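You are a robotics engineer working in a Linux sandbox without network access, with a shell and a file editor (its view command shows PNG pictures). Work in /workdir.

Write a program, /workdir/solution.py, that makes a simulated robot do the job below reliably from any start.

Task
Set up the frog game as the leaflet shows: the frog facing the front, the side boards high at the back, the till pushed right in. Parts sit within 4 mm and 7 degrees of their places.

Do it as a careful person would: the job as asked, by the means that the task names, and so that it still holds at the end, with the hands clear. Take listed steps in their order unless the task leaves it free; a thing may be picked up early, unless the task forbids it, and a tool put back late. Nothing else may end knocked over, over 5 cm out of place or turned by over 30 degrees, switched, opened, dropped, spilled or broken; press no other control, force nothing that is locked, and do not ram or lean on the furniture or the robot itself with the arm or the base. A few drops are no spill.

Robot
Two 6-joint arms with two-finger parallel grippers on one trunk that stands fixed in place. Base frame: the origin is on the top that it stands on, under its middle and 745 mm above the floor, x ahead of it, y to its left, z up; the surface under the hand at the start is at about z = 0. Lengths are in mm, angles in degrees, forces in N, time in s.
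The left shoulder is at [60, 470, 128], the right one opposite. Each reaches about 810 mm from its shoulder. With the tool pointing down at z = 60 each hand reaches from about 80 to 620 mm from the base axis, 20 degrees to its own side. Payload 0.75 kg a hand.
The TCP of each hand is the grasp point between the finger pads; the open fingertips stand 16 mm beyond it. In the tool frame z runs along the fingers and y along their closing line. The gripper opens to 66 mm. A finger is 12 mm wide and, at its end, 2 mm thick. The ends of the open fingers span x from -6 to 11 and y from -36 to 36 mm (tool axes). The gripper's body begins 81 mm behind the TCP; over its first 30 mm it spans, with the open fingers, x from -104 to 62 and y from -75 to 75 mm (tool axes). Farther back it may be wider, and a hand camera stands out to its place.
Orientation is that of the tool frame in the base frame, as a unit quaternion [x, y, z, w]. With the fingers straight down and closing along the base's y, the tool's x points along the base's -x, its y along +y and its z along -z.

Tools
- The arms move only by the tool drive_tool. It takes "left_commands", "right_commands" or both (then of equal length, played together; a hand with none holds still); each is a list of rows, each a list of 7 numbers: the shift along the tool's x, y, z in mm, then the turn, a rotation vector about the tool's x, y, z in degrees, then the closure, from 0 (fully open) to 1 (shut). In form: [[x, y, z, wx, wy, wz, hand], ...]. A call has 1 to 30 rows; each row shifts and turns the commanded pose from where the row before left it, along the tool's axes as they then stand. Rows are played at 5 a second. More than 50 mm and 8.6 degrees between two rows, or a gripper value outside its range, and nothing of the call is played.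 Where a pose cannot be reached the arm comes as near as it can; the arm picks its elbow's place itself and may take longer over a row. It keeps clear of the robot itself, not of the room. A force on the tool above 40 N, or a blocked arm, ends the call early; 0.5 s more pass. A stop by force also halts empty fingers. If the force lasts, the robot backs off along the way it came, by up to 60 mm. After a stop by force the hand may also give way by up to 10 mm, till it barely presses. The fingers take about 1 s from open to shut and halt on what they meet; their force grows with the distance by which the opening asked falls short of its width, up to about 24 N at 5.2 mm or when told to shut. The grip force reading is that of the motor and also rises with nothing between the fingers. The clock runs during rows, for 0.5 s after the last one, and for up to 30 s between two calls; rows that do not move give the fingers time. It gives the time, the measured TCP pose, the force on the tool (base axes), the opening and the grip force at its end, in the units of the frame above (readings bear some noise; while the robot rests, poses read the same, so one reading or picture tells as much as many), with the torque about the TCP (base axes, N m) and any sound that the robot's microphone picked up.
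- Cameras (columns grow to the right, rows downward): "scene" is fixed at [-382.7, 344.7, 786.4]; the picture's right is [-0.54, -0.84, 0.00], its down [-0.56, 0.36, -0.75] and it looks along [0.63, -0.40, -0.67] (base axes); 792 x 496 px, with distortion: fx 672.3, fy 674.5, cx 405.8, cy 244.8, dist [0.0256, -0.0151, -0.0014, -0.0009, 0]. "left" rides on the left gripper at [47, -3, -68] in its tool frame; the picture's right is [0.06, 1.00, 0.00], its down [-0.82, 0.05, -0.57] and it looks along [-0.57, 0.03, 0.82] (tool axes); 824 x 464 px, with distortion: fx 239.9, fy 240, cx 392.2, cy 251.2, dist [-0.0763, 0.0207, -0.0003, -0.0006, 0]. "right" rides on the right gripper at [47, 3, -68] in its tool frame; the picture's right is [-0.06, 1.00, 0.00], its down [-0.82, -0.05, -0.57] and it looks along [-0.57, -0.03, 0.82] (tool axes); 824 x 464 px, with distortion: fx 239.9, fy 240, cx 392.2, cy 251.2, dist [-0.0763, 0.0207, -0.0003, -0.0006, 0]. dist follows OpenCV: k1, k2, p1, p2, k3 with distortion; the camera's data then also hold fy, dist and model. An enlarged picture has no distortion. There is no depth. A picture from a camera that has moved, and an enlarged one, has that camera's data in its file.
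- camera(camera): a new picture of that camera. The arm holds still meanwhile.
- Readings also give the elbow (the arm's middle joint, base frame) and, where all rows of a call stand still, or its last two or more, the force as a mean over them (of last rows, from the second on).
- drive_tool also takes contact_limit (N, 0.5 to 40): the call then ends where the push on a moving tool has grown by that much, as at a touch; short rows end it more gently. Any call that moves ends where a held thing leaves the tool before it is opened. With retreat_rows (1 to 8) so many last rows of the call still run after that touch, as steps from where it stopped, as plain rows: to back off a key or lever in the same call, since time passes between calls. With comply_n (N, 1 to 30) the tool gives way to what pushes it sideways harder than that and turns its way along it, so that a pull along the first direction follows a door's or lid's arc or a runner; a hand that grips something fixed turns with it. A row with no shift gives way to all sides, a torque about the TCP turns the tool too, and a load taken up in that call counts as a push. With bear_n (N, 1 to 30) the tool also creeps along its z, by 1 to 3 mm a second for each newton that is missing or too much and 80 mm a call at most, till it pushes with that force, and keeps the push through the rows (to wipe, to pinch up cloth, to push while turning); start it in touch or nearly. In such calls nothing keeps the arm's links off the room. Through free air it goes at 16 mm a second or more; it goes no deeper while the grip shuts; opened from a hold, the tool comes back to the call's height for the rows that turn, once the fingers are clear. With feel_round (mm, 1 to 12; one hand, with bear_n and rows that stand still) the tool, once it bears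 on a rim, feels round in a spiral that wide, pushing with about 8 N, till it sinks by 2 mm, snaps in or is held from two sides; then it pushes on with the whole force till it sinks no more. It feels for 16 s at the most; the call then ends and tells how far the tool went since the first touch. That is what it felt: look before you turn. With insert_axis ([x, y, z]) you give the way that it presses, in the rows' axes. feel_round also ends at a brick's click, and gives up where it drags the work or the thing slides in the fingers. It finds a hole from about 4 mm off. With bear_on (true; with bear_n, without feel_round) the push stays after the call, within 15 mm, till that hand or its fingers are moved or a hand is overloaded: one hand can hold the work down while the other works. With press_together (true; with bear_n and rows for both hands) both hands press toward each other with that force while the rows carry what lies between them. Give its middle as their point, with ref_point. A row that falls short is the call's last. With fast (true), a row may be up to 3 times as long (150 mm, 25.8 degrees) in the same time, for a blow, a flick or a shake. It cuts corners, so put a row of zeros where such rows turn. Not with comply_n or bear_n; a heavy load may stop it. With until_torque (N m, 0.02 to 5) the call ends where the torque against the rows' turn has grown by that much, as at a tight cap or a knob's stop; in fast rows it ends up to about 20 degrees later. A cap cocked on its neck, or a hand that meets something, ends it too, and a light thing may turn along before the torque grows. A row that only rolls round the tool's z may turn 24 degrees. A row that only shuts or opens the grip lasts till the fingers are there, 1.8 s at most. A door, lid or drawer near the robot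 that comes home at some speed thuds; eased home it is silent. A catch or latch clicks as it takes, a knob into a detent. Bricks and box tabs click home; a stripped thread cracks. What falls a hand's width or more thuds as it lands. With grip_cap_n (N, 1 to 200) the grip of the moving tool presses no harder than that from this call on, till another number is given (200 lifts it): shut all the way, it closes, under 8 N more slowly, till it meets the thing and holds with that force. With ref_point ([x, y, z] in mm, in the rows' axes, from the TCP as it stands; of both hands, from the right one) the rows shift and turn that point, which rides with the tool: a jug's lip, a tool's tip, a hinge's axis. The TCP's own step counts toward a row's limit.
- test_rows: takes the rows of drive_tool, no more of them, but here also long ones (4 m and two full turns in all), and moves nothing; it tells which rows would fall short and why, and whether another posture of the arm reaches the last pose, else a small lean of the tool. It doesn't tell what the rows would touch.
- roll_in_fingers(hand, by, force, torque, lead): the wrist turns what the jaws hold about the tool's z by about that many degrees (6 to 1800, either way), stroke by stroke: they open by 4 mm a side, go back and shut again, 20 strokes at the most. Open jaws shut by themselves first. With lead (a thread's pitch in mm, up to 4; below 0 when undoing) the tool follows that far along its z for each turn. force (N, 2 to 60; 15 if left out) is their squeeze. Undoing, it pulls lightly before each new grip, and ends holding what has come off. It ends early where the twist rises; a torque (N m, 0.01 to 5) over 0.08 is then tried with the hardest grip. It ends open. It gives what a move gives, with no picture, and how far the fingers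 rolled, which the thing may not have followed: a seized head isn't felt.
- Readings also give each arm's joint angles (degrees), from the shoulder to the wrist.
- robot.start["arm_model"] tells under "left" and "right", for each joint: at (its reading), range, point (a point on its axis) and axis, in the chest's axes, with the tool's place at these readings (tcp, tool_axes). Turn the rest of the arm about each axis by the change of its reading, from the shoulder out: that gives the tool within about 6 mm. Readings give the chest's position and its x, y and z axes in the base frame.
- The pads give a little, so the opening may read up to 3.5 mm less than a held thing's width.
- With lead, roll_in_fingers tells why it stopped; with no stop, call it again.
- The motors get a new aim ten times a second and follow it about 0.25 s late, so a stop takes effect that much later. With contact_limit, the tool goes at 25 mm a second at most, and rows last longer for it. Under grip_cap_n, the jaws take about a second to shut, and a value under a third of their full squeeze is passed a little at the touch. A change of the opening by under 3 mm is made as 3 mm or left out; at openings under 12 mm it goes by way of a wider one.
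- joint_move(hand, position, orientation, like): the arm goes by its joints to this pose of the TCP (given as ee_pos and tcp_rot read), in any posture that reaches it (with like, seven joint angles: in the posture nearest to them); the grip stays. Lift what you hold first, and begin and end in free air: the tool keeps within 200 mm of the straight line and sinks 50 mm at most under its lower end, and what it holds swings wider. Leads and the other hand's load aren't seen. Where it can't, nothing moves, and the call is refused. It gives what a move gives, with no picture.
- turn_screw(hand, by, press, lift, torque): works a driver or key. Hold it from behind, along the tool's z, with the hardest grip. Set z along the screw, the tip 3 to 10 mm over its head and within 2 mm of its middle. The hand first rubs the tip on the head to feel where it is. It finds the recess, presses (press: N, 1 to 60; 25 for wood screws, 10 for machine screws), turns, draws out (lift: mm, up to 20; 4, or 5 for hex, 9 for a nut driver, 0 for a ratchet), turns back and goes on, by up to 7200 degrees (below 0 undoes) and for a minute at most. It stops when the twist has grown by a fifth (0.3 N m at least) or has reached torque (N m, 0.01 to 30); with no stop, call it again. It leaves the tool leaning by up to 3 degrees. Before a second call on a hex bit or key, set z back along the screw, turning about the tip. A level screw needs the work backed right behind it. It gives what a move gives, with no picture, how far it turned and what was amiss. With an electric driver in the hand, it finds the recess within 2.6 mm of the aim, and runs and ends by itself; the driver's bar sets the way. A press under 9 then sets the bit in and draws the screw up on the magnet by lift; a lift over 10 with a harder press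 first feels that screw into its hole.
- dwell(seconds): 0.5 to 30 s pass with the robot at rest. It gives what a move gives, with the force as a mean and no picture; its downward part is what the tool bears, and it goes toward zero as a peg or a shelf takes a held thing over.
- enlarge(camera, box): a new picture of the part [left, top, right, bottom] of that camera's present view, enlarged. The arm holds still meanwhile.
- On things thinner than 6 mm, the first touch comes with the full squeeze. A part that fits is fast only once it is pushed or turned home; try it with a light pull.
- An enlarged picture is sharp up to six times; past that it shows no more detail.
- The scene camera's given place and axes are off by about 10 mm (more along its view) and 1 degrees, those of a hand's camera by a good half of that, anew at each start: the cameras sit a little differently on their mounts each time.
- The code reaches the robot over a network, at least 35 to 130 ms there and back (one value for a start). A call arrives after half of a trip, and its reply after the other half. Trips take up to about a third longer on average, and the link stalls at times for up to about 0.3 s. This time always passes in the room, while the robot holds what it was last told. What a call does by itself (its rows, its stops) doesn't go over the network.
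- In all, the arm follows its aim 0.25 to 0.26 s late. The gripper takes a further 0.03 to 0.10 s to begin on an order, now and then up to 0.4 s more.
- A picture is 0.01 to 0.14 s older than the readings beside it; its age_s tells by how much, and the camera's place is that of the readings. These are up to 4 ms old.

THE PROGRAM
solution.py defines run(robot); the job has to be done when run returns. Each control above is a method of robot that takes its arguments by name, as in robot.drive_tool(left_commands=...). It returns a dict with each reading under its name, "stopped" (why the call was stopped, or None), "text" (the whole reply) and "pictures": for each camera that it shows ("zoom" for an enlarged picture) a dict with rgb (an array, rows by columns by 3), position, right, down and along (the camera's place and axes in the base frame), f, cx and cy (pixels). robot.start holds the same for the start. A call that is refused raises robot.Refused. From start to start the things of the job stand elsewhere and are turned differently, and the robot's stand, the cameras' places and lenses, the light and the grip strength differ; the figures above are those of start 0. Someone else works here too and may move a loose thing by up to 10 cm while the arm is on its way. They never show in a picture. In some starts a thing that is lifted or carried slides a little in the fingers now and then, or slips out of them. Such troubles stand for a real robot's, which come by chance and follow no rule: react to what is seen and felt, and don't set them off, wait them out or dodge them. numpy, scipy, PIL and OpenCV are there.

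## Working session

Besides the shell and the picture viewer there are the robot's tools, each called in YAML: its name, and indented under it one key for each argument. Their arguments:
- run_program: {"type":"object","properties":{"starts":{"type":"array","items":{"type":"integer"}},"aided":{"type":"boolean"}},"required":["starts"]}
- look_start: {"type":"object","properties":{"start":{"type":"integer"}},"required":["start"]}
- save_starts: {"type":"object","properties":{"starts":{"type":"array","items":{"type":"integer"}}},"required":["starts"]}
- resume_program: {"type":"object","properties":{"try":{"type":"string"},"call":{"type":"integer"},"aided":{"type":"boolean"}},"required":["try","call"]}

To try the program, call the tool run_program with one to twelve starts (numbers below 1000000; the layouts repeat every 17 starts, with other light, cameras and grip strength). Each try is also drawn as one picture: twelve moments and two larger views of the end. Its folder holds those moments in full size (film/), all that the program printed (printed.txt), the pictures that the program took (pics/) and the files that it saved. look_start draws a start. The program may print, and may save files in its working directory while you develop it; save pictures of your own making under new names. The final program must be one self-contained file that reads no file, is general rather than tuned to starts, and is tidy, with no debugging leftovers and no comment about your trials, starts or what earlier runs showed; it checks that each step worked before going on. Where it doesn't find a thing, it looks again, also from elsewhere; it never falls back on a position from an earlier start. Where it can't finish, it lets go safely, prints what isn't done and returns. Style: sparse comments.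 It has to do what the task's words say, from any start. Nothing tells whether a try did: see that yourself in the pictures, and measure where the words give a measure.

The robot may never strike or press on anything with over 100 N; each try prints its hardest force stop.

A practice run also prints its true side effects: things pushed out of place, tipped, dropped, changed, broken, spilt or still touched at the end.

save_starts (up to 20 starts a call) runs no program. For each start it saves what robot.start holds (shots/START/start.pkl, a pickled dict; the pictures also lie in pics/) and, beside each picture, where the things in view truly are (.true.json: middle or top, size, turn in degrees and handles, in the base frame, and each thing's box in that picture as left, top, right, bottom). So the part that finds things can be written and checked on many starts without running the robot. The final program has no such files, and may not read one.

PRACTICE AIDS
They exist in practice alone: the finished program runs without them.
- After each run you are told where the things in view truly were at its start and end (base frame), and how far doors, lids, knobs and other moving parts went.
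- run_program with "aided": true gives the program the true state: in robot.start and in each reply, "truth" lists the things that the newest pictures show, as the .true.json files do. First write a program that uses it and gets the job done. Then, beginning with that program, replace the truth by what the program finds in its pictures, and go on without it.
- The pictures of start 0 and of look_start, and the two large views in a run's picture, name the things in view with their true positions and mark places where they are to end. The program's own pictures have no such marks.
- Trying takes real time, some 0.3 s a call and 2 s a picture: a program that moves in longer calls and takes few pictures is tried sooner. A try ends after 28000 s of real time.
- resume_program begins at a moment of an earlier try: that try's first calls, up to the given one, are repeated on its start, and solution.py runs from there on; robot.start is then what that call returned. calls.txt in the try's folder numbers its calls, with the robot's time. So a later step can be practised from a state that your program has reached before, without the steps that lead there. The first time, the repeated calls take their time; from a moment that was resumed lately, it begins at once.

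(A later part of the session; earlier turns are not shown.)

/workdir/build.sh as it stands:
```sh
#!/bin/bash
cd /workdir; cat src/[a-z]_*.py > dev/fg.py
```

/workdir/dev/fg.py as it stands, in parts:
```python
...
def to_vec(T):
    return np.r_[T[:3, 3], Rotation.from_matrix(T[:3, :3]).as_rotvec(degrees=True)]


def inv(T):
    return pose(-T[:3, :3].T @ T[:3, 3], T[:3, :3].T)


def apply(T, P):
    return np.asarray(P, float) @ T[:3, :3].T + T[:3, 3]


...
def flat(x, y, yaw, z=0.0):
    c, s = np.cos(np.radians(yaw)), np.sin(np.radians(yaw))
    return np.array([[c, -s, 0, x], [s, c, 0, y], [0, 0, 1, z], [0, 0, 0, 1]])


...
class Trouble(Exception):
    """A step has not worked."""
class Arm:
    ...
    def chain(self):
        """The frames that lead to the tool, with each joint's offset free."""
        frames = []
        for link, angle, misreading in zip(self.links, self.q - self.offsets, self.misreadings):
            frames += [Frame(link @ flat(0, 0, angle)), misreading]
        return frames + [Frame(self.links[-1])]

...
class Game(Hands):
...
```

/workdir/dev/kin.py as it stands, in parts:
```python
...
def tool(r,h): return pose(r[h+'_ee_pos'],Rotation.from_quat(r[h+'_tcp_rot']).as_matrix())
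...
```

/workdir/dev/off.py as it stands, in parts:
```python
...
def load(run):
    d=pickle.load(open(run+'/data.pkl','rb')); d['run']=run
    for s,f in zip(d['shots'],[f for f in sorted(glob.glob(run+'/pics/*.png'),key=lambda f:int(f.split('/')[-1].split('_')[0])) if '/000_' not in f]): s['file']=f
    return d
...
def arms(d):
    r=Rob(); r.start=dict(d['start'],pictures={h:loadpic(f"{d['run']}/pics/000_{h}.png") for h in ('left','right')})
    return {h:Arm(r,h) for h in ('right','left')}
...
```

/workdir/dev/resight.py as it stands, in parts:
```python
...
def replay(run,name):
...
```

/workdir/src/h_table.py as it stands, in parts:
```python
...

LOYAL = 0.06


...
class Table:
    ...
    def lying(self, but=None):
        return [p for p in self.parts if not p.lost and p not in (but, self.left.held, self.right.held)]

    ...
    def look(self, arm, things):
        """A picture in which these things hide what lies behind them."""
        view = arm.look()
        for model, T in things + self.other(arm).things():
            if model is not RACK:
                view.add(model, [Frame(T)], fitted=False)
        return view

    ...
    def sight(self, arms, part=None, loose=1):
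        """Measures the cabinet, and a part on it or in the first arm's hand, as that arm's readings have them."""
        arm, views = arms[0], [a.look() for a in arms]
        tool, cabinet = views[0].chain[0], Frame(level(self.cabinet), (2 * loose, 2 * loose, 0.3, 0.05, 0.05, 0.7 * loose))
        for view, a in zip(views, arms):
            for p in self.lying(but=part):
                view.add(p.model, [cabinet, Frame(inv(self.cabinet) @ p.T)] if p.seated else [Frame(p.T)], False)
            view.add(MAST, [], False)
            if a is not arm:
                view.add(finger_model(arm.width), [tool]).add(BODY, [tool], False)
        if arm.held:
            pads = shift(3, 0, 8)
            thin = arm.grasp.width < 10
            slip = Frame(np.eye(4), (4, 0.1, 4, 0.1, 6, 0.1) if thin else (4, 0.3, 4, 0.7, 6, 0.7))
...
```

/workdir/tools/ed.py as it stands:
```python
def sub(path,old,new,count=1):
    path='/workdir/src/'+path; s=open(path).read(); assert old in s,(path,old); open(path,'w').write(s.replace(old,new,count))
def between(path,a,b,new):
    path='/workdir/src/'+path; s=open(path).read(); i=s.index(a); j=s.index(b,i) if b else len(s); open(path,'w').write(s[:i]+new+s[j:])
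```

```bash
cd /workdir; grep -A60 "plan till" runs/026_start532/log.txt | grep -v "route\|approach" | cut -c1-170 | sed -n '/grasp off/,$p' | grep -B3 -A22 "watch left" | tail -28; grep -h -A9 "plan till" runs/02[46]_*/log.txt | grep -c watch; for f in runs/02[46]_*/log.txt; do echo $(echo $f | cut -c6-17) $(awk '/^plan till/{p=1} p&&/watch left/{w=$0} p&&/^lined up/{print w; exit}' $f); done
```

```text
   [ 663 sight ] t 1101.1
   [ 665 sight ] t 1101.1
step [0.19 0.5  0.96 0.15 0.83 1.02] [-0.3 -6.5 -1.5]
sight [(0.65, 110), (0.88, 190), (0.6, 30)] cab [ 0.03  0.17 -0.05 -0.03] slip [-0.24 -0.06  0.22 -0.02 -0.17 -0.1 ]
   [ 668 sight ] t 1105.2
   [ 670 sight ] t 1105.2
step [ 0.05 -1.77  0.43 -0.16  0.08  0.78] [-0.2  9.5 -2.2]
sight [(0.87, 130), (0.75, 148), (0.55, 33)] cab [ 0.94  0.53 -0.48 -0.32] slip [-0.8  -0.06  1.88 -0.03  1.95 -0.07]
   [ 673 sight ] t 1110.3
   [ 675 sight ] t 1110.3
step [ 0.94 -0.88  1.09  0.87  0.13 -2.38] [ 0.1 -4.7 -1.1]
sight [(0.74, 118), (0.75, 126), (0.59, 27)] cab [ 0.52 -0.23  0.01  0.12] slip [ 0.68 -0.05 -0.98 -0.02 -2.86 -0.05]
   [ 678 sight ] t 1115.9
   [ 680 sight ] t 1115.9
--
sits till [ 0.17 -0.26  1.24  0.15 -0.09 -0.67]
===== inspect
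  watch right -50.61 40 -15
  watch left -44.1 100 25
sight [(0.93, 139), (0.88, 214), (0.0, 0)] cab [ 3.31  0.95 -0.73 -0.13] slip [ 0.   -0.54 -0.58 -0.45  0.28  0.12]
   [ 700 sight ] t 1176.6
   [ 702 sight ] t 1176.6
sits frog [ 0.71 -0.38 -0.85  0.71 -0.18 -1.03]
sight [(0.93, 135), (0.79, 154), (0.0, 0)] cab [-0.03 -0.18 -0.22  0.15] slip [-2.41 -0.39 -0.16  0.46  0.67 -0.23]
   [ 704 sight ] t 1179.5
   [ 706 sight ] t 1179.5
sits paddle wheel [ 0.8   0.4  -0.58  0.8   0.74 -0.43]
sight [(0.92, 136), (0.55, 238), (0.0, 0)] cab [-0.11  0.08  0.17 -0.03] slip [-0.38  0.09  0.17  0.14 -0.27  0.09]
33
024_start512 watch left -45.86 -40 -35
024_start513 watch left -45.13 -20 -35
024_start514 watch left -56.35 100 -50
024_start515 watch left -49.91 -40 -35
024_start516
024_start520 watch left -43.11 -20 -35
024_start523 watch left -48.12 -40 -35
024_start529 watch left -46.56 -40 -35
024_start530 watch left -46.61 -40 -35
024_start531 watch left -45.18 -40 -35
024_start532 watch left -47.12 -40 -35
024_start533 watch left -45.52 -20 -35
026_start514 watch left -43.94 -40 -35
026_start515 watch left -49.92 -40 -35
026_start516 watch left -49.5 -40 -35
026_start517 watch left -46.36 -20 -35
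026_start518 watch left -42.73 -40 -35
026_start519 watch left -60.42 80 -50
026_start520 watch left -43.49 -20 -35
026_start521 watch left -45.72 -20 -35
026_start522 watch left -45.08 -20 -35
026_start529 watch left -46.54 -40 -35
026_start532 watch left -47.18 -40 -35
026_start533 watch left -45.45 -20 -35
```

```bash
cd /workdir; python - <<'EOF'
import cv2,numpy as np,glob,pickle,re
rows=[]
for run in ('026_start532','026_start517','026_start529'):
    R='runs/'+run+'/'; p=False; pair=[]
    for l in open(R+'log.txt'):
        if l.startswith('plan till'): p=True
        if l.startswith('   [') and 'sight' in l: pair=(pair+[int(l.split()[1])])[-2:]
        if p and l.startswith('lined'): break
    d=pickle.load(open(R+'data.pkl','rb')); fs=[f for f in sorted(glob.glob(R+'pics/*.png'),key=lambda f:int(f.split('/')[-1].split('_')[0])) if '/000_' not in f]
    F={s['n']:f for s,f in zip(d['shots'],fs)}; print(run,pair)
    a=cv2.imread(R+f'v/{pair[0]}_sight.jpg')[0:400,0:560]
    bx=(290,90,510,260); s=400/170
    c=[cv2.resize(cv2.imread(f)[bx[1]:bx[3],bx[0]:bx[2]],(518,400),interpolation=cv2.INTER_CUBIC) for f in (F[pair[1]],R+f'v/{pair[1]}_sight.jpg')]
    rows.append(np.hstack([a]+c))
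cv2.imwrite('/tmp/a.png',np.vstack(rows))
EOF
```

```text
026_start532 [503, 505]
026_start517 [536, 538]
026_start529 [670, 672]
```

View /tmp/a.png

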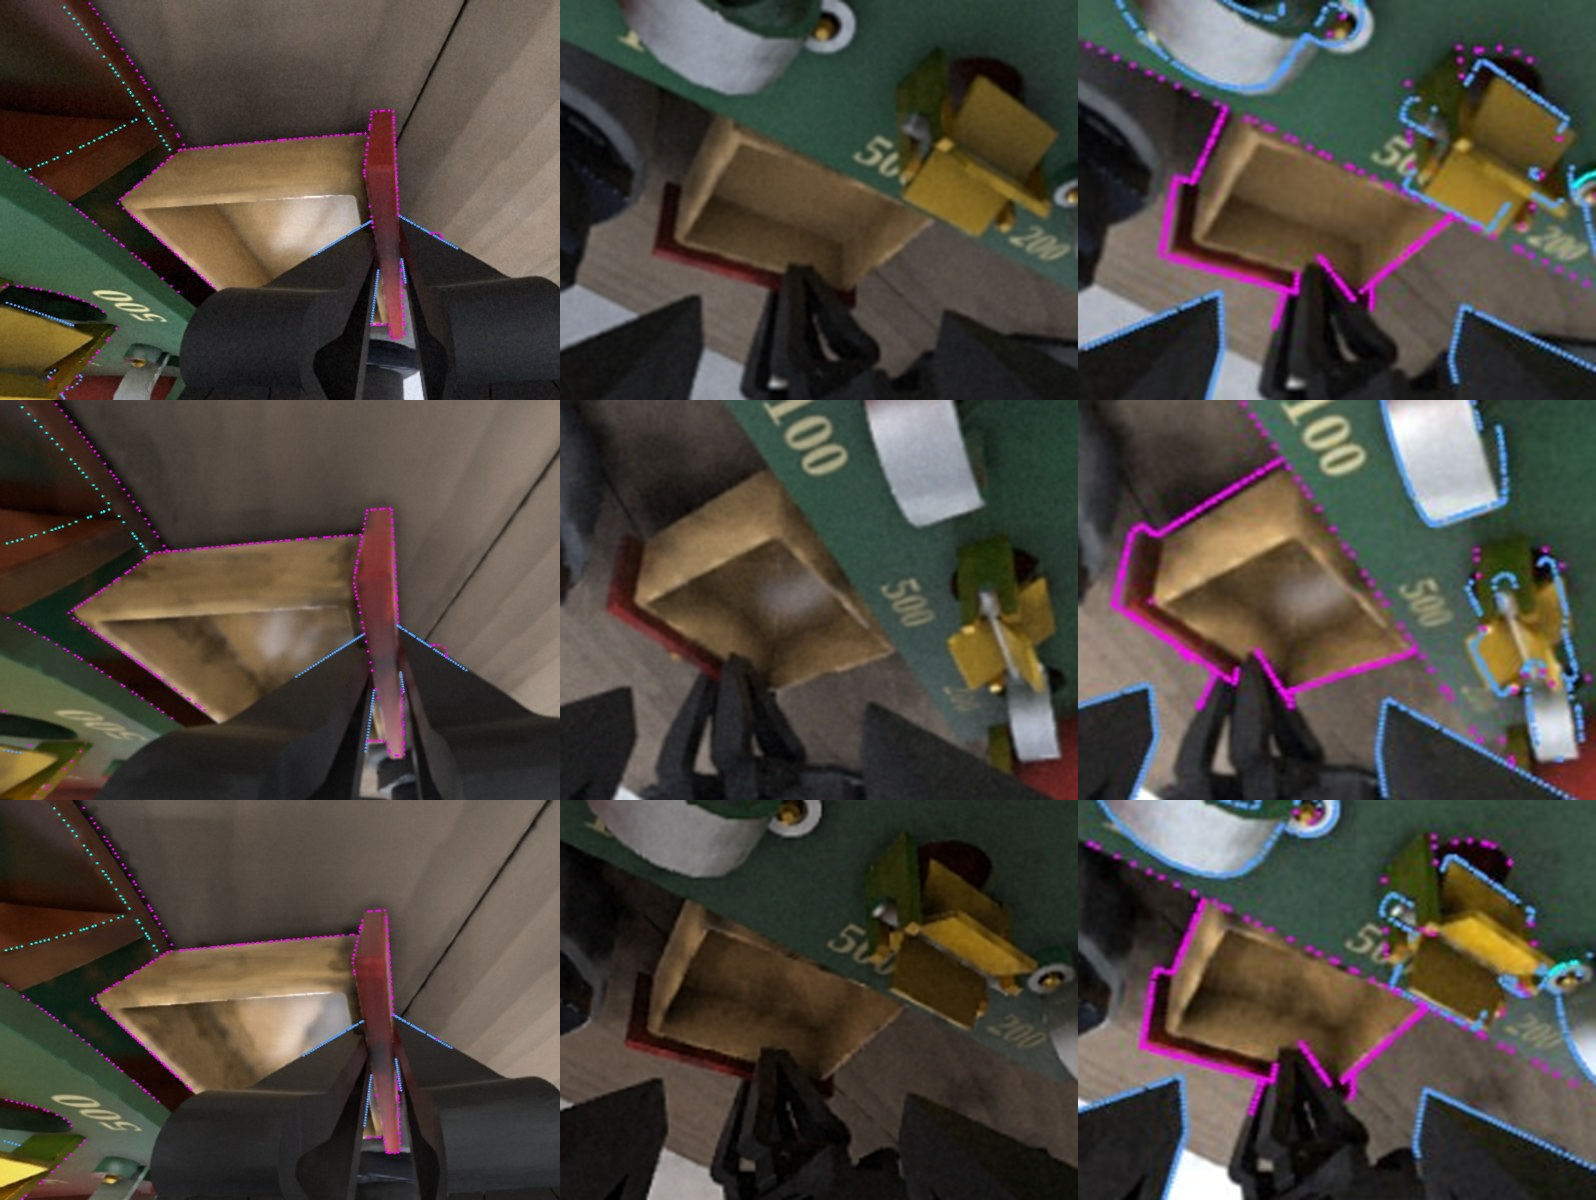

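```bash
cd /workdir; python - <<'EOF'
import json,glob,collections
S=collections.defaultdict(lambda: collections.defaultdict(set))
for f in glob.glob('shots/*/pics/000_scene.true.json'):
    k=int(f.split('/')[1]); J=json.load(open(f)); J=J if isinstance(J,list) else J.get('things',J)
    for t in J: S[t['name']][tuple(t['size'])].add(k%17)
for n,v in S.items(): print(n,{k:sorted(x) for k,x in v.items()})
EOF
cd dev; python - <<'EOF'
import pickle,glob
for r in ('026_start532','026_start517','026_start529'):
    d=pickle.load(open('/workdir/runs/'+r+'/data.pkl','rb')); print(r,{(t['name'],tuple(t['size'])) for s in d['shots'] for t in s['truth'] if 'till' in t['name'] or 'cab' in t['name']})
EOF
```

```text
frog game cabinet {(280.0, 220.0, 96.0): [0, 1, 2, 3, 4, 5, 6, 7, 8, 9, 10, 11, 12, 13, 14, 15, 16]}
arched back board {(236.0, 6.0, 115.0): [0, 1, 2, 3, 4, 5, 6, 7, 8, 9, 10, 11, 12, 13, 14, 15, 16]}
sloping side board {(172.0, 6.0, 75.0): [0, 1, 2, 3, 4, 5, 6, 7, 8, 9, 10, 11, 12, 13, 14, 15, 16]}
little bridge {(74.0, 18.0, 38.0): [0, 1, 2, 3, 4, 5, 6, 7, 8, 9, 10, 11, 12, 13, 14, 15, 16]}
brass frog {(54.0, 61.0, 57.0): [0, 1, 2, 3, 4, 5, 6, 7, 8, 9, 10, 11, 12, 13, 14, 15, 16]}
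paddle wheel {(29.0, 29.0, 58.0): [0, 1, 2, 3, 4, 5, 6, 7, 8, 9, 10, 11, 12, 13, 14, 15, 16]}
token till {(116.0, 112.0, 42.0): [0, 1, 2, 3, 4, 5, 6, 7, 8, 9, 10, 11, 12, 13, 14, 15, 16]}
board rest {(120.0, 150.0, 24.0): [0, 1, 2, 3, 4, 5, 6, 7, 8, 9, 10, 11, 12, 13, 14, 15, 16]}
game leaflet {(420.0, 193.0, 265.0): [0, 1, 2, 3, 4, 5, 6, 7, 8, 9, 10, 11, 12, 13, 14, 15, 16]}
brass polish tin {(74.0, 74.0, 110.0): [1, 2, 6, 8, 10, 12, 13]}
026_start532 {('frog game cabinet', (280.0, 220.0, 96.0)), ('token till', (116.0, 112.0, 42.0))}
026_start517 {('frog game cabinet', (280.0, 220.0, 96.0)), ('token till', (116.0, 112.0, 42.0))}
026_start529 {('frog game cabinet', (280.0, 220.0, 96.0)), ('token till', (116.0, 112.0, 42.0))}
```

```bash
cd /workdir; cat > /tmp/e.py <<'EOF'
from ed import *
sub('h_table.py','''        for view, a in zip(views, arms):
            for p in self.lying(but=part):''','''        views[1].chain[0].sigma = np.repeat(WATCHER, 3)
        tool.sigma = np.repeat(HOLDER, 3)
        for view, a in zip(views, arms):
            for p in self.lying(but=part):''')
sub('h_table.py','LOYAL = 0.06\n','LOYAL, WATCHER, HOLDER = 0.06, (0.7, 0.15), (0.7, 0.15)\n')
EOF
PYTHONPATH=tools python /tmp/e.py; ./build.sh; cd dev; cat > one.py <<'EOF'
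from resight import *
import resight
run=sys.argv[1]; 
for code in sys.argv[3:]:
    exec(code,fg.__dict__); rec=[]; M=[0]; sight0=Game.sight; fit0=fg.fit; V=[0]
    def f2(views,*a): V[0]=views; return fit0(views,*a)
    fg.fit=f2
    fg.log=lambda *a: M.__setitem__(0,[x[0] for x in a[1]]) if a[0]=='sight' else 0
    def sight(g,arms,part):
        if len(rec)>=5: raise Trouble()
        sight0(g,arms,part)
        S=[a.look.__defaults__[0] for a in arms]; tr=S[0]['truth']+S[1]['truth']; c=[t for t in tr if 'cabinet' in t['name']]; t=[t for t in tr if 'till' in t['name']][0]
        C=flat(*c[0]['centre'][:2],c[0]['yaw']); est=inv(g.cabinet)@arms[0].T@arms[0].hold
        e=apply(est,part.model.middle)-apply(inv(C),t['centre']); rec.append(e)
        if len(rec) in (2,5): print(code,e,M[0],*[to_vec(inv(v.chain[0].prior)@v.chain[0].T) for v in V[0]])
    Game.sight=sight; replay('/workdir/runs/'+run,sys.argv[2]); Game.sight=sight0; fg.fit=fit0
EOF
for r in 026_start532 026_start517 026_start529; do python one.py $r till "WATCHER=(.7,.15)" "WATCHER=(2,.4)" "WATCHER=(5,1)" "WATCHER=(5,1);HOLDER=(3,.6)"; done
```

```text
WATCHER=(.7,.15) [-5.69 -2.31  0.54] [0.74, 0.6, 0.16] [ 0.52  0.66  0.01 -0.07 -0.01  0.1 ] [ 1.03 -0.22 -0.14  0.04  0.07 -0.09]
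WATCHER=(.7,.15) [-4.41 -2.27  0.27] [0.77, 0.54, 0.09] [ 1.    0.62 -0.22 -0.08  0.01  0.07] [ 1.11 -0.77 -0.26  0.12  0.09 -0.04]
WATCHER=(2,.4) [-4.77 -2.78  0.77] [0.67, 0.63, 0.57] [ 0.33  0.14 -0.1  -0.04  0.03  0.01] [ 2.23 -1.64 -0.46  0.43  0.21  0.1 ]
WATCHER=(2,.4) [-1.97 -0.34 -0.21] [0.75, 0.64, 0.76] [ 0.71  0.    1.09 -0.02  0.01  0.01] [ 1.86 -3.42 -1.36  0.35 -0.16 -0.21]
WATCHER=(.7,.15) [-2.99 -1.03 -0.39] [0.68, 0.64, 0.5] [ 1.02 -0.22  0.12 -0.01 -0.02  0.12] [ 0.36 -0.78 -0.45  0.13  0.02 -0.07]
WATCHER=(.7,.15) [-2.58 -1.48 -0.73] [0.7, 0.64, 0.5] [ 1.06 -0.    0.14 -0.03 -0.02  0.14] [ 0.66 -0.71 -0.46  0.08  0.04 -0.08]
WATCHER=(2,.4) [ 1.12 -0.67 -0.09] [0.73, 0.8, 0.41] [ 0.97  0.11  0.27 -0.03 -0.05  0.1 ] [ 2.46 -2.12 -4.22  0.4   0.08 -0.26]
WATCHER=(2,.4) [ 0.49 -1.06 -0.43] [0.75, 0.81, 0.31] [ 0.64  0.13  0.39 -0.04 -0.03  0.06] [ 2.51 -2.64 -4.04  0.32  0.09 -0.27]
WATCHER=(.7,.15) [-1.08 -0.56 -1.57] [0.71, 0.86, 0.48] [-0.6   0.49 -0.28  0.05 -0.08 -0.02] [ 0.37  0.8   0.11 -0.09  0.02 -0.05]
WATCHER=(.7,.15) [-1.61  0.98 -0.53] [0.84, 0.78, 0.53] [-0.74  0.19  0.25  0.01 -0.03  0.  ] [-0.03  0.85  0.26 -0.11 -0.01 -0.05]
WATCHER=(2,.4) [-1.02 -0.71 -1.47] [0.75, 0.87, 0.62] [-0.2   0.13 -0.37  0.06 -0.06 -0.02] [ 0.71  1.61  0.07 -0.06 -0.04 -0.1 ]
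WATCHER=(2,.4) [-1.72  0.96 -0.53] [0.82, 0.74, 0.66] [-0.16 -0.01  0.14  0.02 -0.02  0.  ] [-0.1   1.33  0.53 -0.21 -0.05 -0.11]Traceback (most recent call last):
  File "/workdir/dev/one.py", line 16, in <module>
    Game.sight=sight; replay('/workdir/runs/'+run,sys.argv[2]); Game.sight=sight0; fg.fit=fit0
                      ~~~~~~^^^^^^^^^^^^^^^^^^^^^^^^^^^^^^^^^^
  File "/workdir/dev/resight.py", line 26, in replay
    for _ in range(1+fresh): g.sight([arm,g.other(arm)],part)
                             ~~~~~~~^^^^^^^^^^^^^^^^^^^^^^^^^
  File "/workdir/dev/one.py", line 11, in sight
    sight0(g,arms,part)
    ~~~~~~^^^^^^^^^^^^^
  File "/workdir/dev/fg.py", line 1409, in sight
    met = fit(views, reaches, 300)
  File "/workdir/dev/one.py", line 6, in f2
    def f2(views,*a): V[0]=views; return fit0(views,*a)
                                         ~~~~^^^^^^^^^^
  File "/workdir/dev/fg.py", line 557, in fit
    H[slot[f], slot[f]] += np.diag(f.sigma ** -2)
                                   ~~~~~~~~^^~~~
ValueError: Integers to negative integer powers are not allowed.
Traceback (most recent call last):
  File "/workdir/dev/one.py", line 16, in <module>
    Game.sight=sight; replay('/workdir/runs/'+run,sys.argv[2]); Game.sight=sight0; fg.fit=fit0
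                      ~~~~~~^^^^^^^^^^^^^^^^^^^^^^^^^^^^^^^^^^
  File "/workdir/dev/resight.py", line 26, in replay
    for _ in range(1+fresh): g.sight([arm,g.other(arm)],part)
                             ~~~~~~~^^^^^^^^^^^^^^^^^^^^^^^^^
  File "/workdir/dev/one.py", line 11, in sight
    sight0(g,arms,part)
    ~~~~~~^^^^^^^^^^^^^
  File "/workdir/dev/fg.py", line 1409, in sight
    met = fit(views, reaches, 300)
  File "/workdir/dev/one.py", line 6, in f2
    def f2(views,*a): V[0]=views; return fit0(views,*a)
                                         ~~~~^^^^^^^^^^
  File "/workdir/dev/fg.py", line 557, in fit
    H[slot[f], slot[f]] += np.diag(f.sigma ** -2)
                                   ~~~~~~~~^^~~~
ValueError: Integers to negative integer powers are not allowed.
Traceback (most recent call last):
  File "/workdir/dev/one.py", line 16, in <module>
    Game.sight=sight; replay('/workdir/runs/'+run,sys.argv[2]); Game.sight=sight0; fg.fit=fit0
                      ~~~~~~^^^^^^^^^^^^^^^^^^^^^^^^^^^^^^^^^^
  File "/workdir/dev/resight.py", line 26, in replay
    for _ in range(1+fresh): g.sight([arm,g.other(arm)],part)
                             ~~~~~~~^^^^^^^^^^^^^^^^^^^^^^^^^
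  File "/workdir/dev/one.py", line 11, in sight
    sight0(g,arms,part)
    ~~~~~~^^^^^^^^^^^^^
  File "/workdir/dev/fg.py", line 1409, in sight
    met = fit(views, reaches, 300)
  File "/workdir/dev/one.py", line 6, in f2
    def f2(views,*a): V[0]=views; return fit0(views,*a)
                                         ~~~~^^^^^^^^^^
  File "/workdir/dev/fg.py", line 557, in fit
    H[slot[f], slot[f]] += np.diag(f.sigma ** -2)
                                   ~~~~~~~~^^~~~
ValueError: Integers to negative integer powers are not allowed.
```

```bash
cd /workdir; ls; ls src dev tools; wc -l src/*.py
```

```text
build.sh
dev
pics
runs
shots
solution.py
src
start0
tools
dev:
__pycache__
bak
bal.py
bal2.py
bal3.py
cmpbal.py
drift.py
evalbridge.py
evalparts.py
evalshow.py
ex.py
fg.py
geo.py
kin.py
mount.py
mount2.py
off.py
one.py
rec.py
resight.py
shim.py
sim.py
summ.py
surv.py
survey.py
t.py
t_base.py
tries.py
tt.py
vz.py

src:
a_base.py
b_solid.py
c_models.py
d_vision.py
e_arm.py
f_calibrate.py
g_parts.py
h_table.py
i_game.py

tools:
ed.py
mont.py
shots.py
strip.py
   90 src/a_base.py
  119 src/b_solid.py
  137 src/c_models.py
  300 src/d_vision.py
  244 src/e_arm.py
  127 src/f_calibrate.py
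  111 src/g_parts.py
  316 src/h_table.py
  438 src/i_game.py
 1882 total
```

```bash
cd /workdir; cat src/h_table.py
```

```text
# ---------------------------------------------------------------- what is where, and getting about

LOYAL, WATCHER, HOLDER = 0.06, (0.7, 0.15), (0.7, 0.15)


def room(things, P):
    return min(model.distance(apply(inv(T), P), 60) for model, T in things)


def crowding(things, P, wanted=15):
    """A cost that grows as the points come near things."""
    gaps = np.array([room([thing], P) for thing in things])
    return (2 * np.maximum(wanted - gaps, 0) + 30 * np.maximum(2 - gaps, 0)).sum()


def cheapest(options, *extras):
    """Of (cost, choice) pairs the choice that costs least once the extra costs are added, or None."""
    least, best = np.inf, None
    for cost, choice in sorted(options, key=lambda o: o[0]):
        for extra in extras:
            cost += extra(choice) if cost < least else 0
        if cost < least:
            least, best = cost, choice
    return best


def level(T):
    return flat(*T[:2, 3], yaw_of(T))


class Table:
    """Keeps track of the things on the table, and moves the arms among them."""

    def __init__(self, robot):
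        self.right, self.left = self.arms = Arm(robot, "right"), Arm(robot, "left")
        self.cabinet = self.leaflet = self.rack = None
        self.parts, self.astray, self.random = game_parts(), False, np.random.default_rng(0)
        self.boards, self.till = self.parts[4:7], self.parts[7]

    def other(self, arm):
        return self.left if arm is self.right else self.right

    def lying(self, but=None):
        return [p for p in self.parts if not p.lost and p not in (but, self.left.held, self.right.held)]

    def things(self, but=None):
        """Models and poses of all that stands on the table."""
        fixed = [(CABINET, self.cabinet), (MAST, np.eye(4)), (LEAFLET, self.leaflet), (RACK, self.rack)]
        return [t for t in fixed if t[1] is not None] + [(p.model, p.T) for p in self.lying(but)]

    def obstacles(self, but=None):
        return self.things(but) + [(ARM_FOOT, shift(*a.shoulder[:2])) for a in self.arms]

    def move_cabinet(self, T):
        for part in self.parts:
            if part.seated:
                part.T = T @ inv(self.cabinet) @ part.T
        self.cabinet = T

    def ways(self, arm, goal, margins=(25, 25, 18, 14, 10, 10)):
        """Yields short free ways to these joint angles, by scattered stops. Each round adds stops."""
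        body, things = arm.body(), self.obstacles() + self.other(arm).things() + [(TABLE, np.eye(4))]
        clearance = lambda q: room(things, arm.points(q, body))
        place = lambda q: np.r_[arm.fk(q)[:3, 3], 2 * q]
        ends = [(place(q), clearance(q)) for q in (arm.aim, goal)]
        free = lambda q: clearance(q) > min([margin] + [c - 2 + 0.3 * max(norm(place(q) - p) - 50, 0) for p, c in ends])
        random, stops, edges = self.random, [arm.aim, goal], {}
        new = [shift(z=z) @ arm.fk(q) for q in stops for z in (40, 80, 130, 190)]
        for margin in margins if ends[1][1] > 2 else ():
            for q in random.dirichlet((0.7, 0.7, 0.3), 50) @ [arm.aim, goal, arm.reach(arm.berth)]:
                new.append(shift(*random.uniform((-90, -90, 0), (90, 90, 170))) @ arm.fk(q))
            for q in [arm.aim, goal] * 15:
                new.append(shift(*random.uniform((-70, -70, 0), (70, 70, 120))) @ arm.fk(q) @ turn(*random.normal(0, 12, 3)))
            stops, new = stops + [q for q in [*map(arm.solve, new), *arm.trail] if q is not None and free(q)], []
            P = np.array([place(q) for q in stops])
            cost = (norm(P - P[:, None]) + 40) * (1 + bool(arm.held) * (P[:, 2] + P[:, 2:3]) / 400)
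            for (i, j), ok in edges.items():
                cost[i, j] *= 1 if ok else np.inf
            for _ in range(250):
                before, way = dijkstra(cost, indices=1, return_predecessors=True)[1], [0]
                while before[way[-1]] >= 0:
                    way.append(before[way[-1]])
                if way[-1] != 1:
                    break
                for i, j in set(zip(way, way[1:])) - set(edges):
                    between = np.linspace(stops[i], stops[j], int(norm(P[i] - P[j]) / 25) + 3)[1:-1]
                    edges[i, j] = edges[j, i] = all(map(free, random.permutation(between)))
                    if not edges[i, j]:
                        cost[i, j] = cost[j, i] = np.inf
                        break
                else:
                    log("  route", arm.hand, margin, [arm.fk(stops[k])[:3, 3].round() for k in way[1:]])
                    arm.trail = arm.trail[-4:] + [stops[k] for k in way[:-1]]
                    for i, j in zip(way, way[1:]):
                        edges[i, j] = edges[j, i] = False
                    yield [q for i, j in zip(way, way[1:]) for q in arm.sweep(stops[i], stops[j], 35)]
                    break

    def route(self, arm, goal):
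        return next(filter(arm.admits, self.ways(arm, goal)), None)

    def travel(self, arm, goal):
        path = self.route(arm, arm.reach(goal)) or next(self.ways(arm, arm.reach(goal)), None)
        if not path:
            raise Trouble(f"the {arm.hand} arm has no free way")
        arm.play(path)

    def park(self, arm):
        if norm(arm.T[:3, 3] - arm.berth[:3, 3]) > 30:
            self.travel(arm, arm.berth)

    def watch(self, arm, model, T, axis, things, target):
        """Brings the camera to where it sees the model at T well, as nearly along the axis as may be."""
        P = apply(T, model.skin[::len(model.skin) // 150 + 1])
        arm.opening, options = 40, []
        body = arm.body()
        for distance in 0.4 * np.ptp(model.bounds[:, 0]) + np.array([175, 235]):
            for yaw in range(-160, 161, 20):
                for lean in (-50, -35, -15, 25, 50):
                    goal = arm.gaze(target, distance, yaw, lean)
                    q = arm.solve(goal)
                    clearance = -1 if q is None else room(things, arm.points(q, body))
                    if clearance < 22:
                        continue
                    camera = goal @ arm.mount.T
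                    eye, (x, y, z) = camera[:3, 3], apply(inv(camera), P).T
                    seen = (np.abs(x) < 1.3 * z) & (y > -0.9 * z) & (y < -0.12 * z)
                    for other, at in things:
                        if other not in (model, ARM_FOOT):
                            seen &= other.cast(apply(inv(at), eye), (P - eye) @ at[:3, :3])[0] > 0.98
                    worth = 100 * seen.mean() * (0.4 + abs(unit(target - eye) @ axis)) * 220 / norm(target - eye)
                    options.append((0.6 * max(45 - clearance, 0) + 0.05 * abs(yaw) - worth, yaw, lean, goal))
        for cost, yaw, lean, goal in sorted(options, key=lambda o: o[0])[:4]:
            log("  watch", arm.hand, cost, yaw, lean)
            path = self.route(arm, arm.solve(goal))
            if path:
                return arm.play(path)
        raise Trouble(f"the {arm.hand} camera cannot get a view")

    # ------------------------------------------------------------ looking

    def look(self, arm, things):
        """A picture in which these things hide what lies behind them."""
        view = arm.look()
        for model, T in things + self.other(arm).things():
            if model is not RACK:
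                view.add(model, [Frame(T)], fitted=False)
        return view

    def views_of(self, target, things):
        """Pictures of a place from two sides, by a free hand."""
        arm = min(self.arms, key=lambda a: 1e3 * bool(a.held) - a.side * target[1])
        self.park(self.other(arm))
        arm.opening, views = 40, []
        for yaw in wrap(self.random.uniform(-60, 60) + np.array([-50, 50, 130, -130])):
            q = arm.solve(arm.gaze(np.r_[target, 40], 290, yaw, -8))
            path = q is not None and len(views) < 2 and self.route(arm, q)
            if path:
                arm.play(path)
                views.append(self.look(arm, things))
        return views

    def supported(self, model):
        """A test of whether the model can lie at a pose, on the table or on the cabinet."""
        def test(T):
            x, y, _ = middle = apply(T, model.middle)
            over = (np.abs(apply(inv(self.cabinet), middle)[:2]) < (142, 112)).all()
            return -50 < x < 600 and abs(y) < 600 and over == (apply(T, model.points)[:, 2].min() > TOP / 2)
        return test

    def survey(self, wanted):
        """Looks over the table on the right for the leaflet and for parts that stand upright."""
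        arm = self.right
        arm.opening = 40
        for target, yaw in (((330, -280), 140), ((310, -340), 30), ((170, -290), 40), ((390, -240), 60)):
            missing = [p for p in wanted if p.lost]
            if not missing and self.leaflet is not None:
                return
            self.travel(arm, arm.gaze(np.r_[target, 0], 300, yaw, 10))
            view = self.look(arm, self.things())
            if self.leaflet is None:
                self.leaflet = find_leaflet(view)
                if self.leaflet is not None:
                    view.add(LEAFLET, [Frame(self.leaflet)], fitted=False)
            for part in missing:
                log(" ", part.name)
                T = spot([view], part.model, [part.rest], part.yaws, self.supported(part.model), ON_TABLE)
                if T is not None:
                    part.note(T)
                    view.add(part.model, [Frame(T)], fitted=False)
            show(view, "survey")

    def find_rack(self):
        """Finds the boards that still stand in their rack."""
        arm, boards = self.left, [p for p in self.boards if p.racked]
        model = Model([Solid(apply(p.rest, p.model.points), p.model.solid_colours[0]) for p in boards[::-1]])
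        arm.opening = 40
        self.park(self.right)
        for target, yaw in (((290, 240), -50), ((290, 260), 130), ((400, 280), -40), ((180, 250), -20), ((300, 380), 90)):
            self.travel(arm, arm.gaze(np.r_[target, 40], 320, yaw, 0))
            view = self.look(arm, [t for t in self.things() if not any(t[1] is p.T for p in boards)])
            T = spot([view], model, [np.eye(4)], range(0, 360, 10), self.supported(model), ON_TABLE)
            if T is not None:
                show(view, "rack", model, T)
                self.rack = T
                for part in boards:
                    part.note(T @ part.rest)
                return

    def find(self, part):
        """Looks for a part, however it lies: first where it was last, then all over the table."""
        if part.racked:
            self.find_rack()
        places = [(300, -280), (230, 0), (300, 280), (430, 0), (120, -250), (120, 250), (300, -470), (300, 470)]
        if part.T is not None:
            last = apply(part.T, part.model.middle)[:2]
            places = [last, last] + sorted(places, key=lambda p: norm(p - last))
        rests = [shift(z=z) @ T for z in (0, TOP + 3) for T in part.tumbles]
        for place in places if part.lost else ():
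            views = self.views_of(place, self.things())
            T = spot(views, part.model, rests, part.yaws, self.supported(part.model), ANYHOW)
            for view in views:
                show(view, "find", part.model, T)
            if T is not None:
                alike = [T @ turn(x=a) for a in range(0, 360, 90 if part.model is WHEEL else 360)]
                return part.note(min(alike, key=tilt_of), views)
        if part.lost:
            raise Trouble(f"the {part.name} was not found")

    def find_cabinet_again(self):
        for _ in range(3):
            views = self.views_of(self.cabinet[:2, 3], [(MAST, np.eye(4))])
            T = spot(views, CABINET, [np.eye(4)], yaw_of(self.cabinet) + np.arange(-60, 61, 10), lambda T: True, ON_TABLE)
            if T is not None:
                self.astray = False
                return self.move_cabinet(level(T))
        self.astray = False

    def refit(self, arm, part):
        """Measures a lying part anew from where the arm stands."""
        view = self.look(arm, self.things(but=part))
        for earlier in part.views:
            earlier.chain[0].sigma = np.repeat((2, 0.4), 3)
        met, T = measure(part.views + [view], part.model, part.T, ANYHOW if part.views else ON_TABLE, (14, 8, 4, 3, 2), 300)
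        if part.views:
            met = min(met, measure([view], part.model, T, ON_TABLE, (2,))[0] + 0.1)
        log("refit", part.name, met, to_vec(inv(part.T) @ T))
        show(view, "refit", part.model, T)
        if met < 0.45:
            part.lost = True
            raise Trouble(f"the {part.name} is not where it was")
        part.note(arm.T @ inv(view.chain[0].T) @ T, part.views and part.views[-3:] + [view])

    def sight(self, arms, part=None, loose=1):
        """Measures the cabinet, and a part on it or in the first arm's hand, as that arm's readings have them."""
        arm, views = arms[0], [a.look() for a in arms]
        tool, cabinet = views[0].chain[0], Frame(level(self.cabinet), (2 * loose, 2 * loose, 0.3, 0.05, 0.05, 0.7 * loose))
        views[1].chain[0].sigma = np.repeat(WATCHER, 3)
        tool.sigma = np.repeat(HOLDER, 3)
        for view, a in zip(views, arms):
            for p in self.lying(but=part):
                view.add(p.model, [cabinet, Frame(inv(self.cabinet) @ p.T)] if p.seated else [Frame(p.T)], False)
            view.add(MAST, [], False)
            if a is not arm:
                view.add(finger_model(arm.width), [tool]).add(BODY, [tool], False)
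        if arm.held:
            pads = shift(3, 0, 8)
            thin = arm.grasp.width < 10
            slip = Frame(np.eye(4), (4, 0.1, 4, 0.1, 6, 0.1) if thin else (4, 0.3, 4, 0.7, 6, 0.7))
            chain = [tool, Frame(pads), slip, Frame(inv(pads) @ (arm.grasp.squared(arm.hold) if thin else arm.hold))]
        elif part:
            slip = Frame(np.eye(4), (3, 3))
            chain = [cabinet, Frame(inv(self.cabinet) @ part.T), slip]
        for view in views:
            view.add(CABINET, [cabinet])
            if part:
                view.add(part.model, chain)
        reaches = (16, 10, 6, 3, 2, 2)
        if arm.held:
            sigma, slip.sigma = slip.sigma, np.minimum(slip.sigma, 0.3)
        met = fit(views, reaches, 300)
        if met[CABINET][0] < 0.6:
            starts = [level(self.cabinet) @ flat(x, y, yaw) for x, y, yaw in [(0, 0, 0), *(12, 12, 5) * np.r_[np.eye(3), -np.eye(3)]]]
            best_fit(views, cabinet, starts, reaches, loyalty=0.12)
            met = fit(views, reaches[2:], 300)
        if arm.held:
            slip.sigma = sigma
            met = fit(views, reaches[3:], 300)
            slips = [(0, 0, 0), *(8, 8, 14) * np.r_[np.eye(3), -np.eye(3)]][:7 if met[part.model][0] < 0.55 else 1]
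            steady = {f: f.T for v in views for f in v.chain + chain + [cabinet]}
            best_fit(views, slip, [shift(x, 0, z) @ turn(y=a) for x, z, a in slips], reaches)
            slipped = fit(views, reaches[3:], 300)
            if slipped[part.model][0] > met[part.model][0] + LOYAL:
                met = slipped
            else:
                for f, T in steady.items():
                    f.T = T
        seen = arm.T @ inv(tool.T)
        log("sight", [(round(float(s), 2), n) for s, n in met.values()], "cab", to_vec(inv(self.cabinet) @ seen @ cabinet.T)[[0, 1, 2, 5]],
            "slip", to_vec(slip.T) if part else "")
        for view in views:
            show(view, "sight")
        if met[CABINET][0] < 0.45 and met[CABINET][1] > 40:
            self.astray = True
            raise Trouble("the cabinet is not where it was")
        self.move_cabinet(seen @ cabinet.T)
        if part:
            if met[part.model][0] < 0.4:
                part.lost = not arm.held
                raise Trouble(f"the {part.name} is not where it should be")
            part.T = seen @ chained(chain)
            if arm.held:
                arm.hold = inv(arm.T) @ part.T
```

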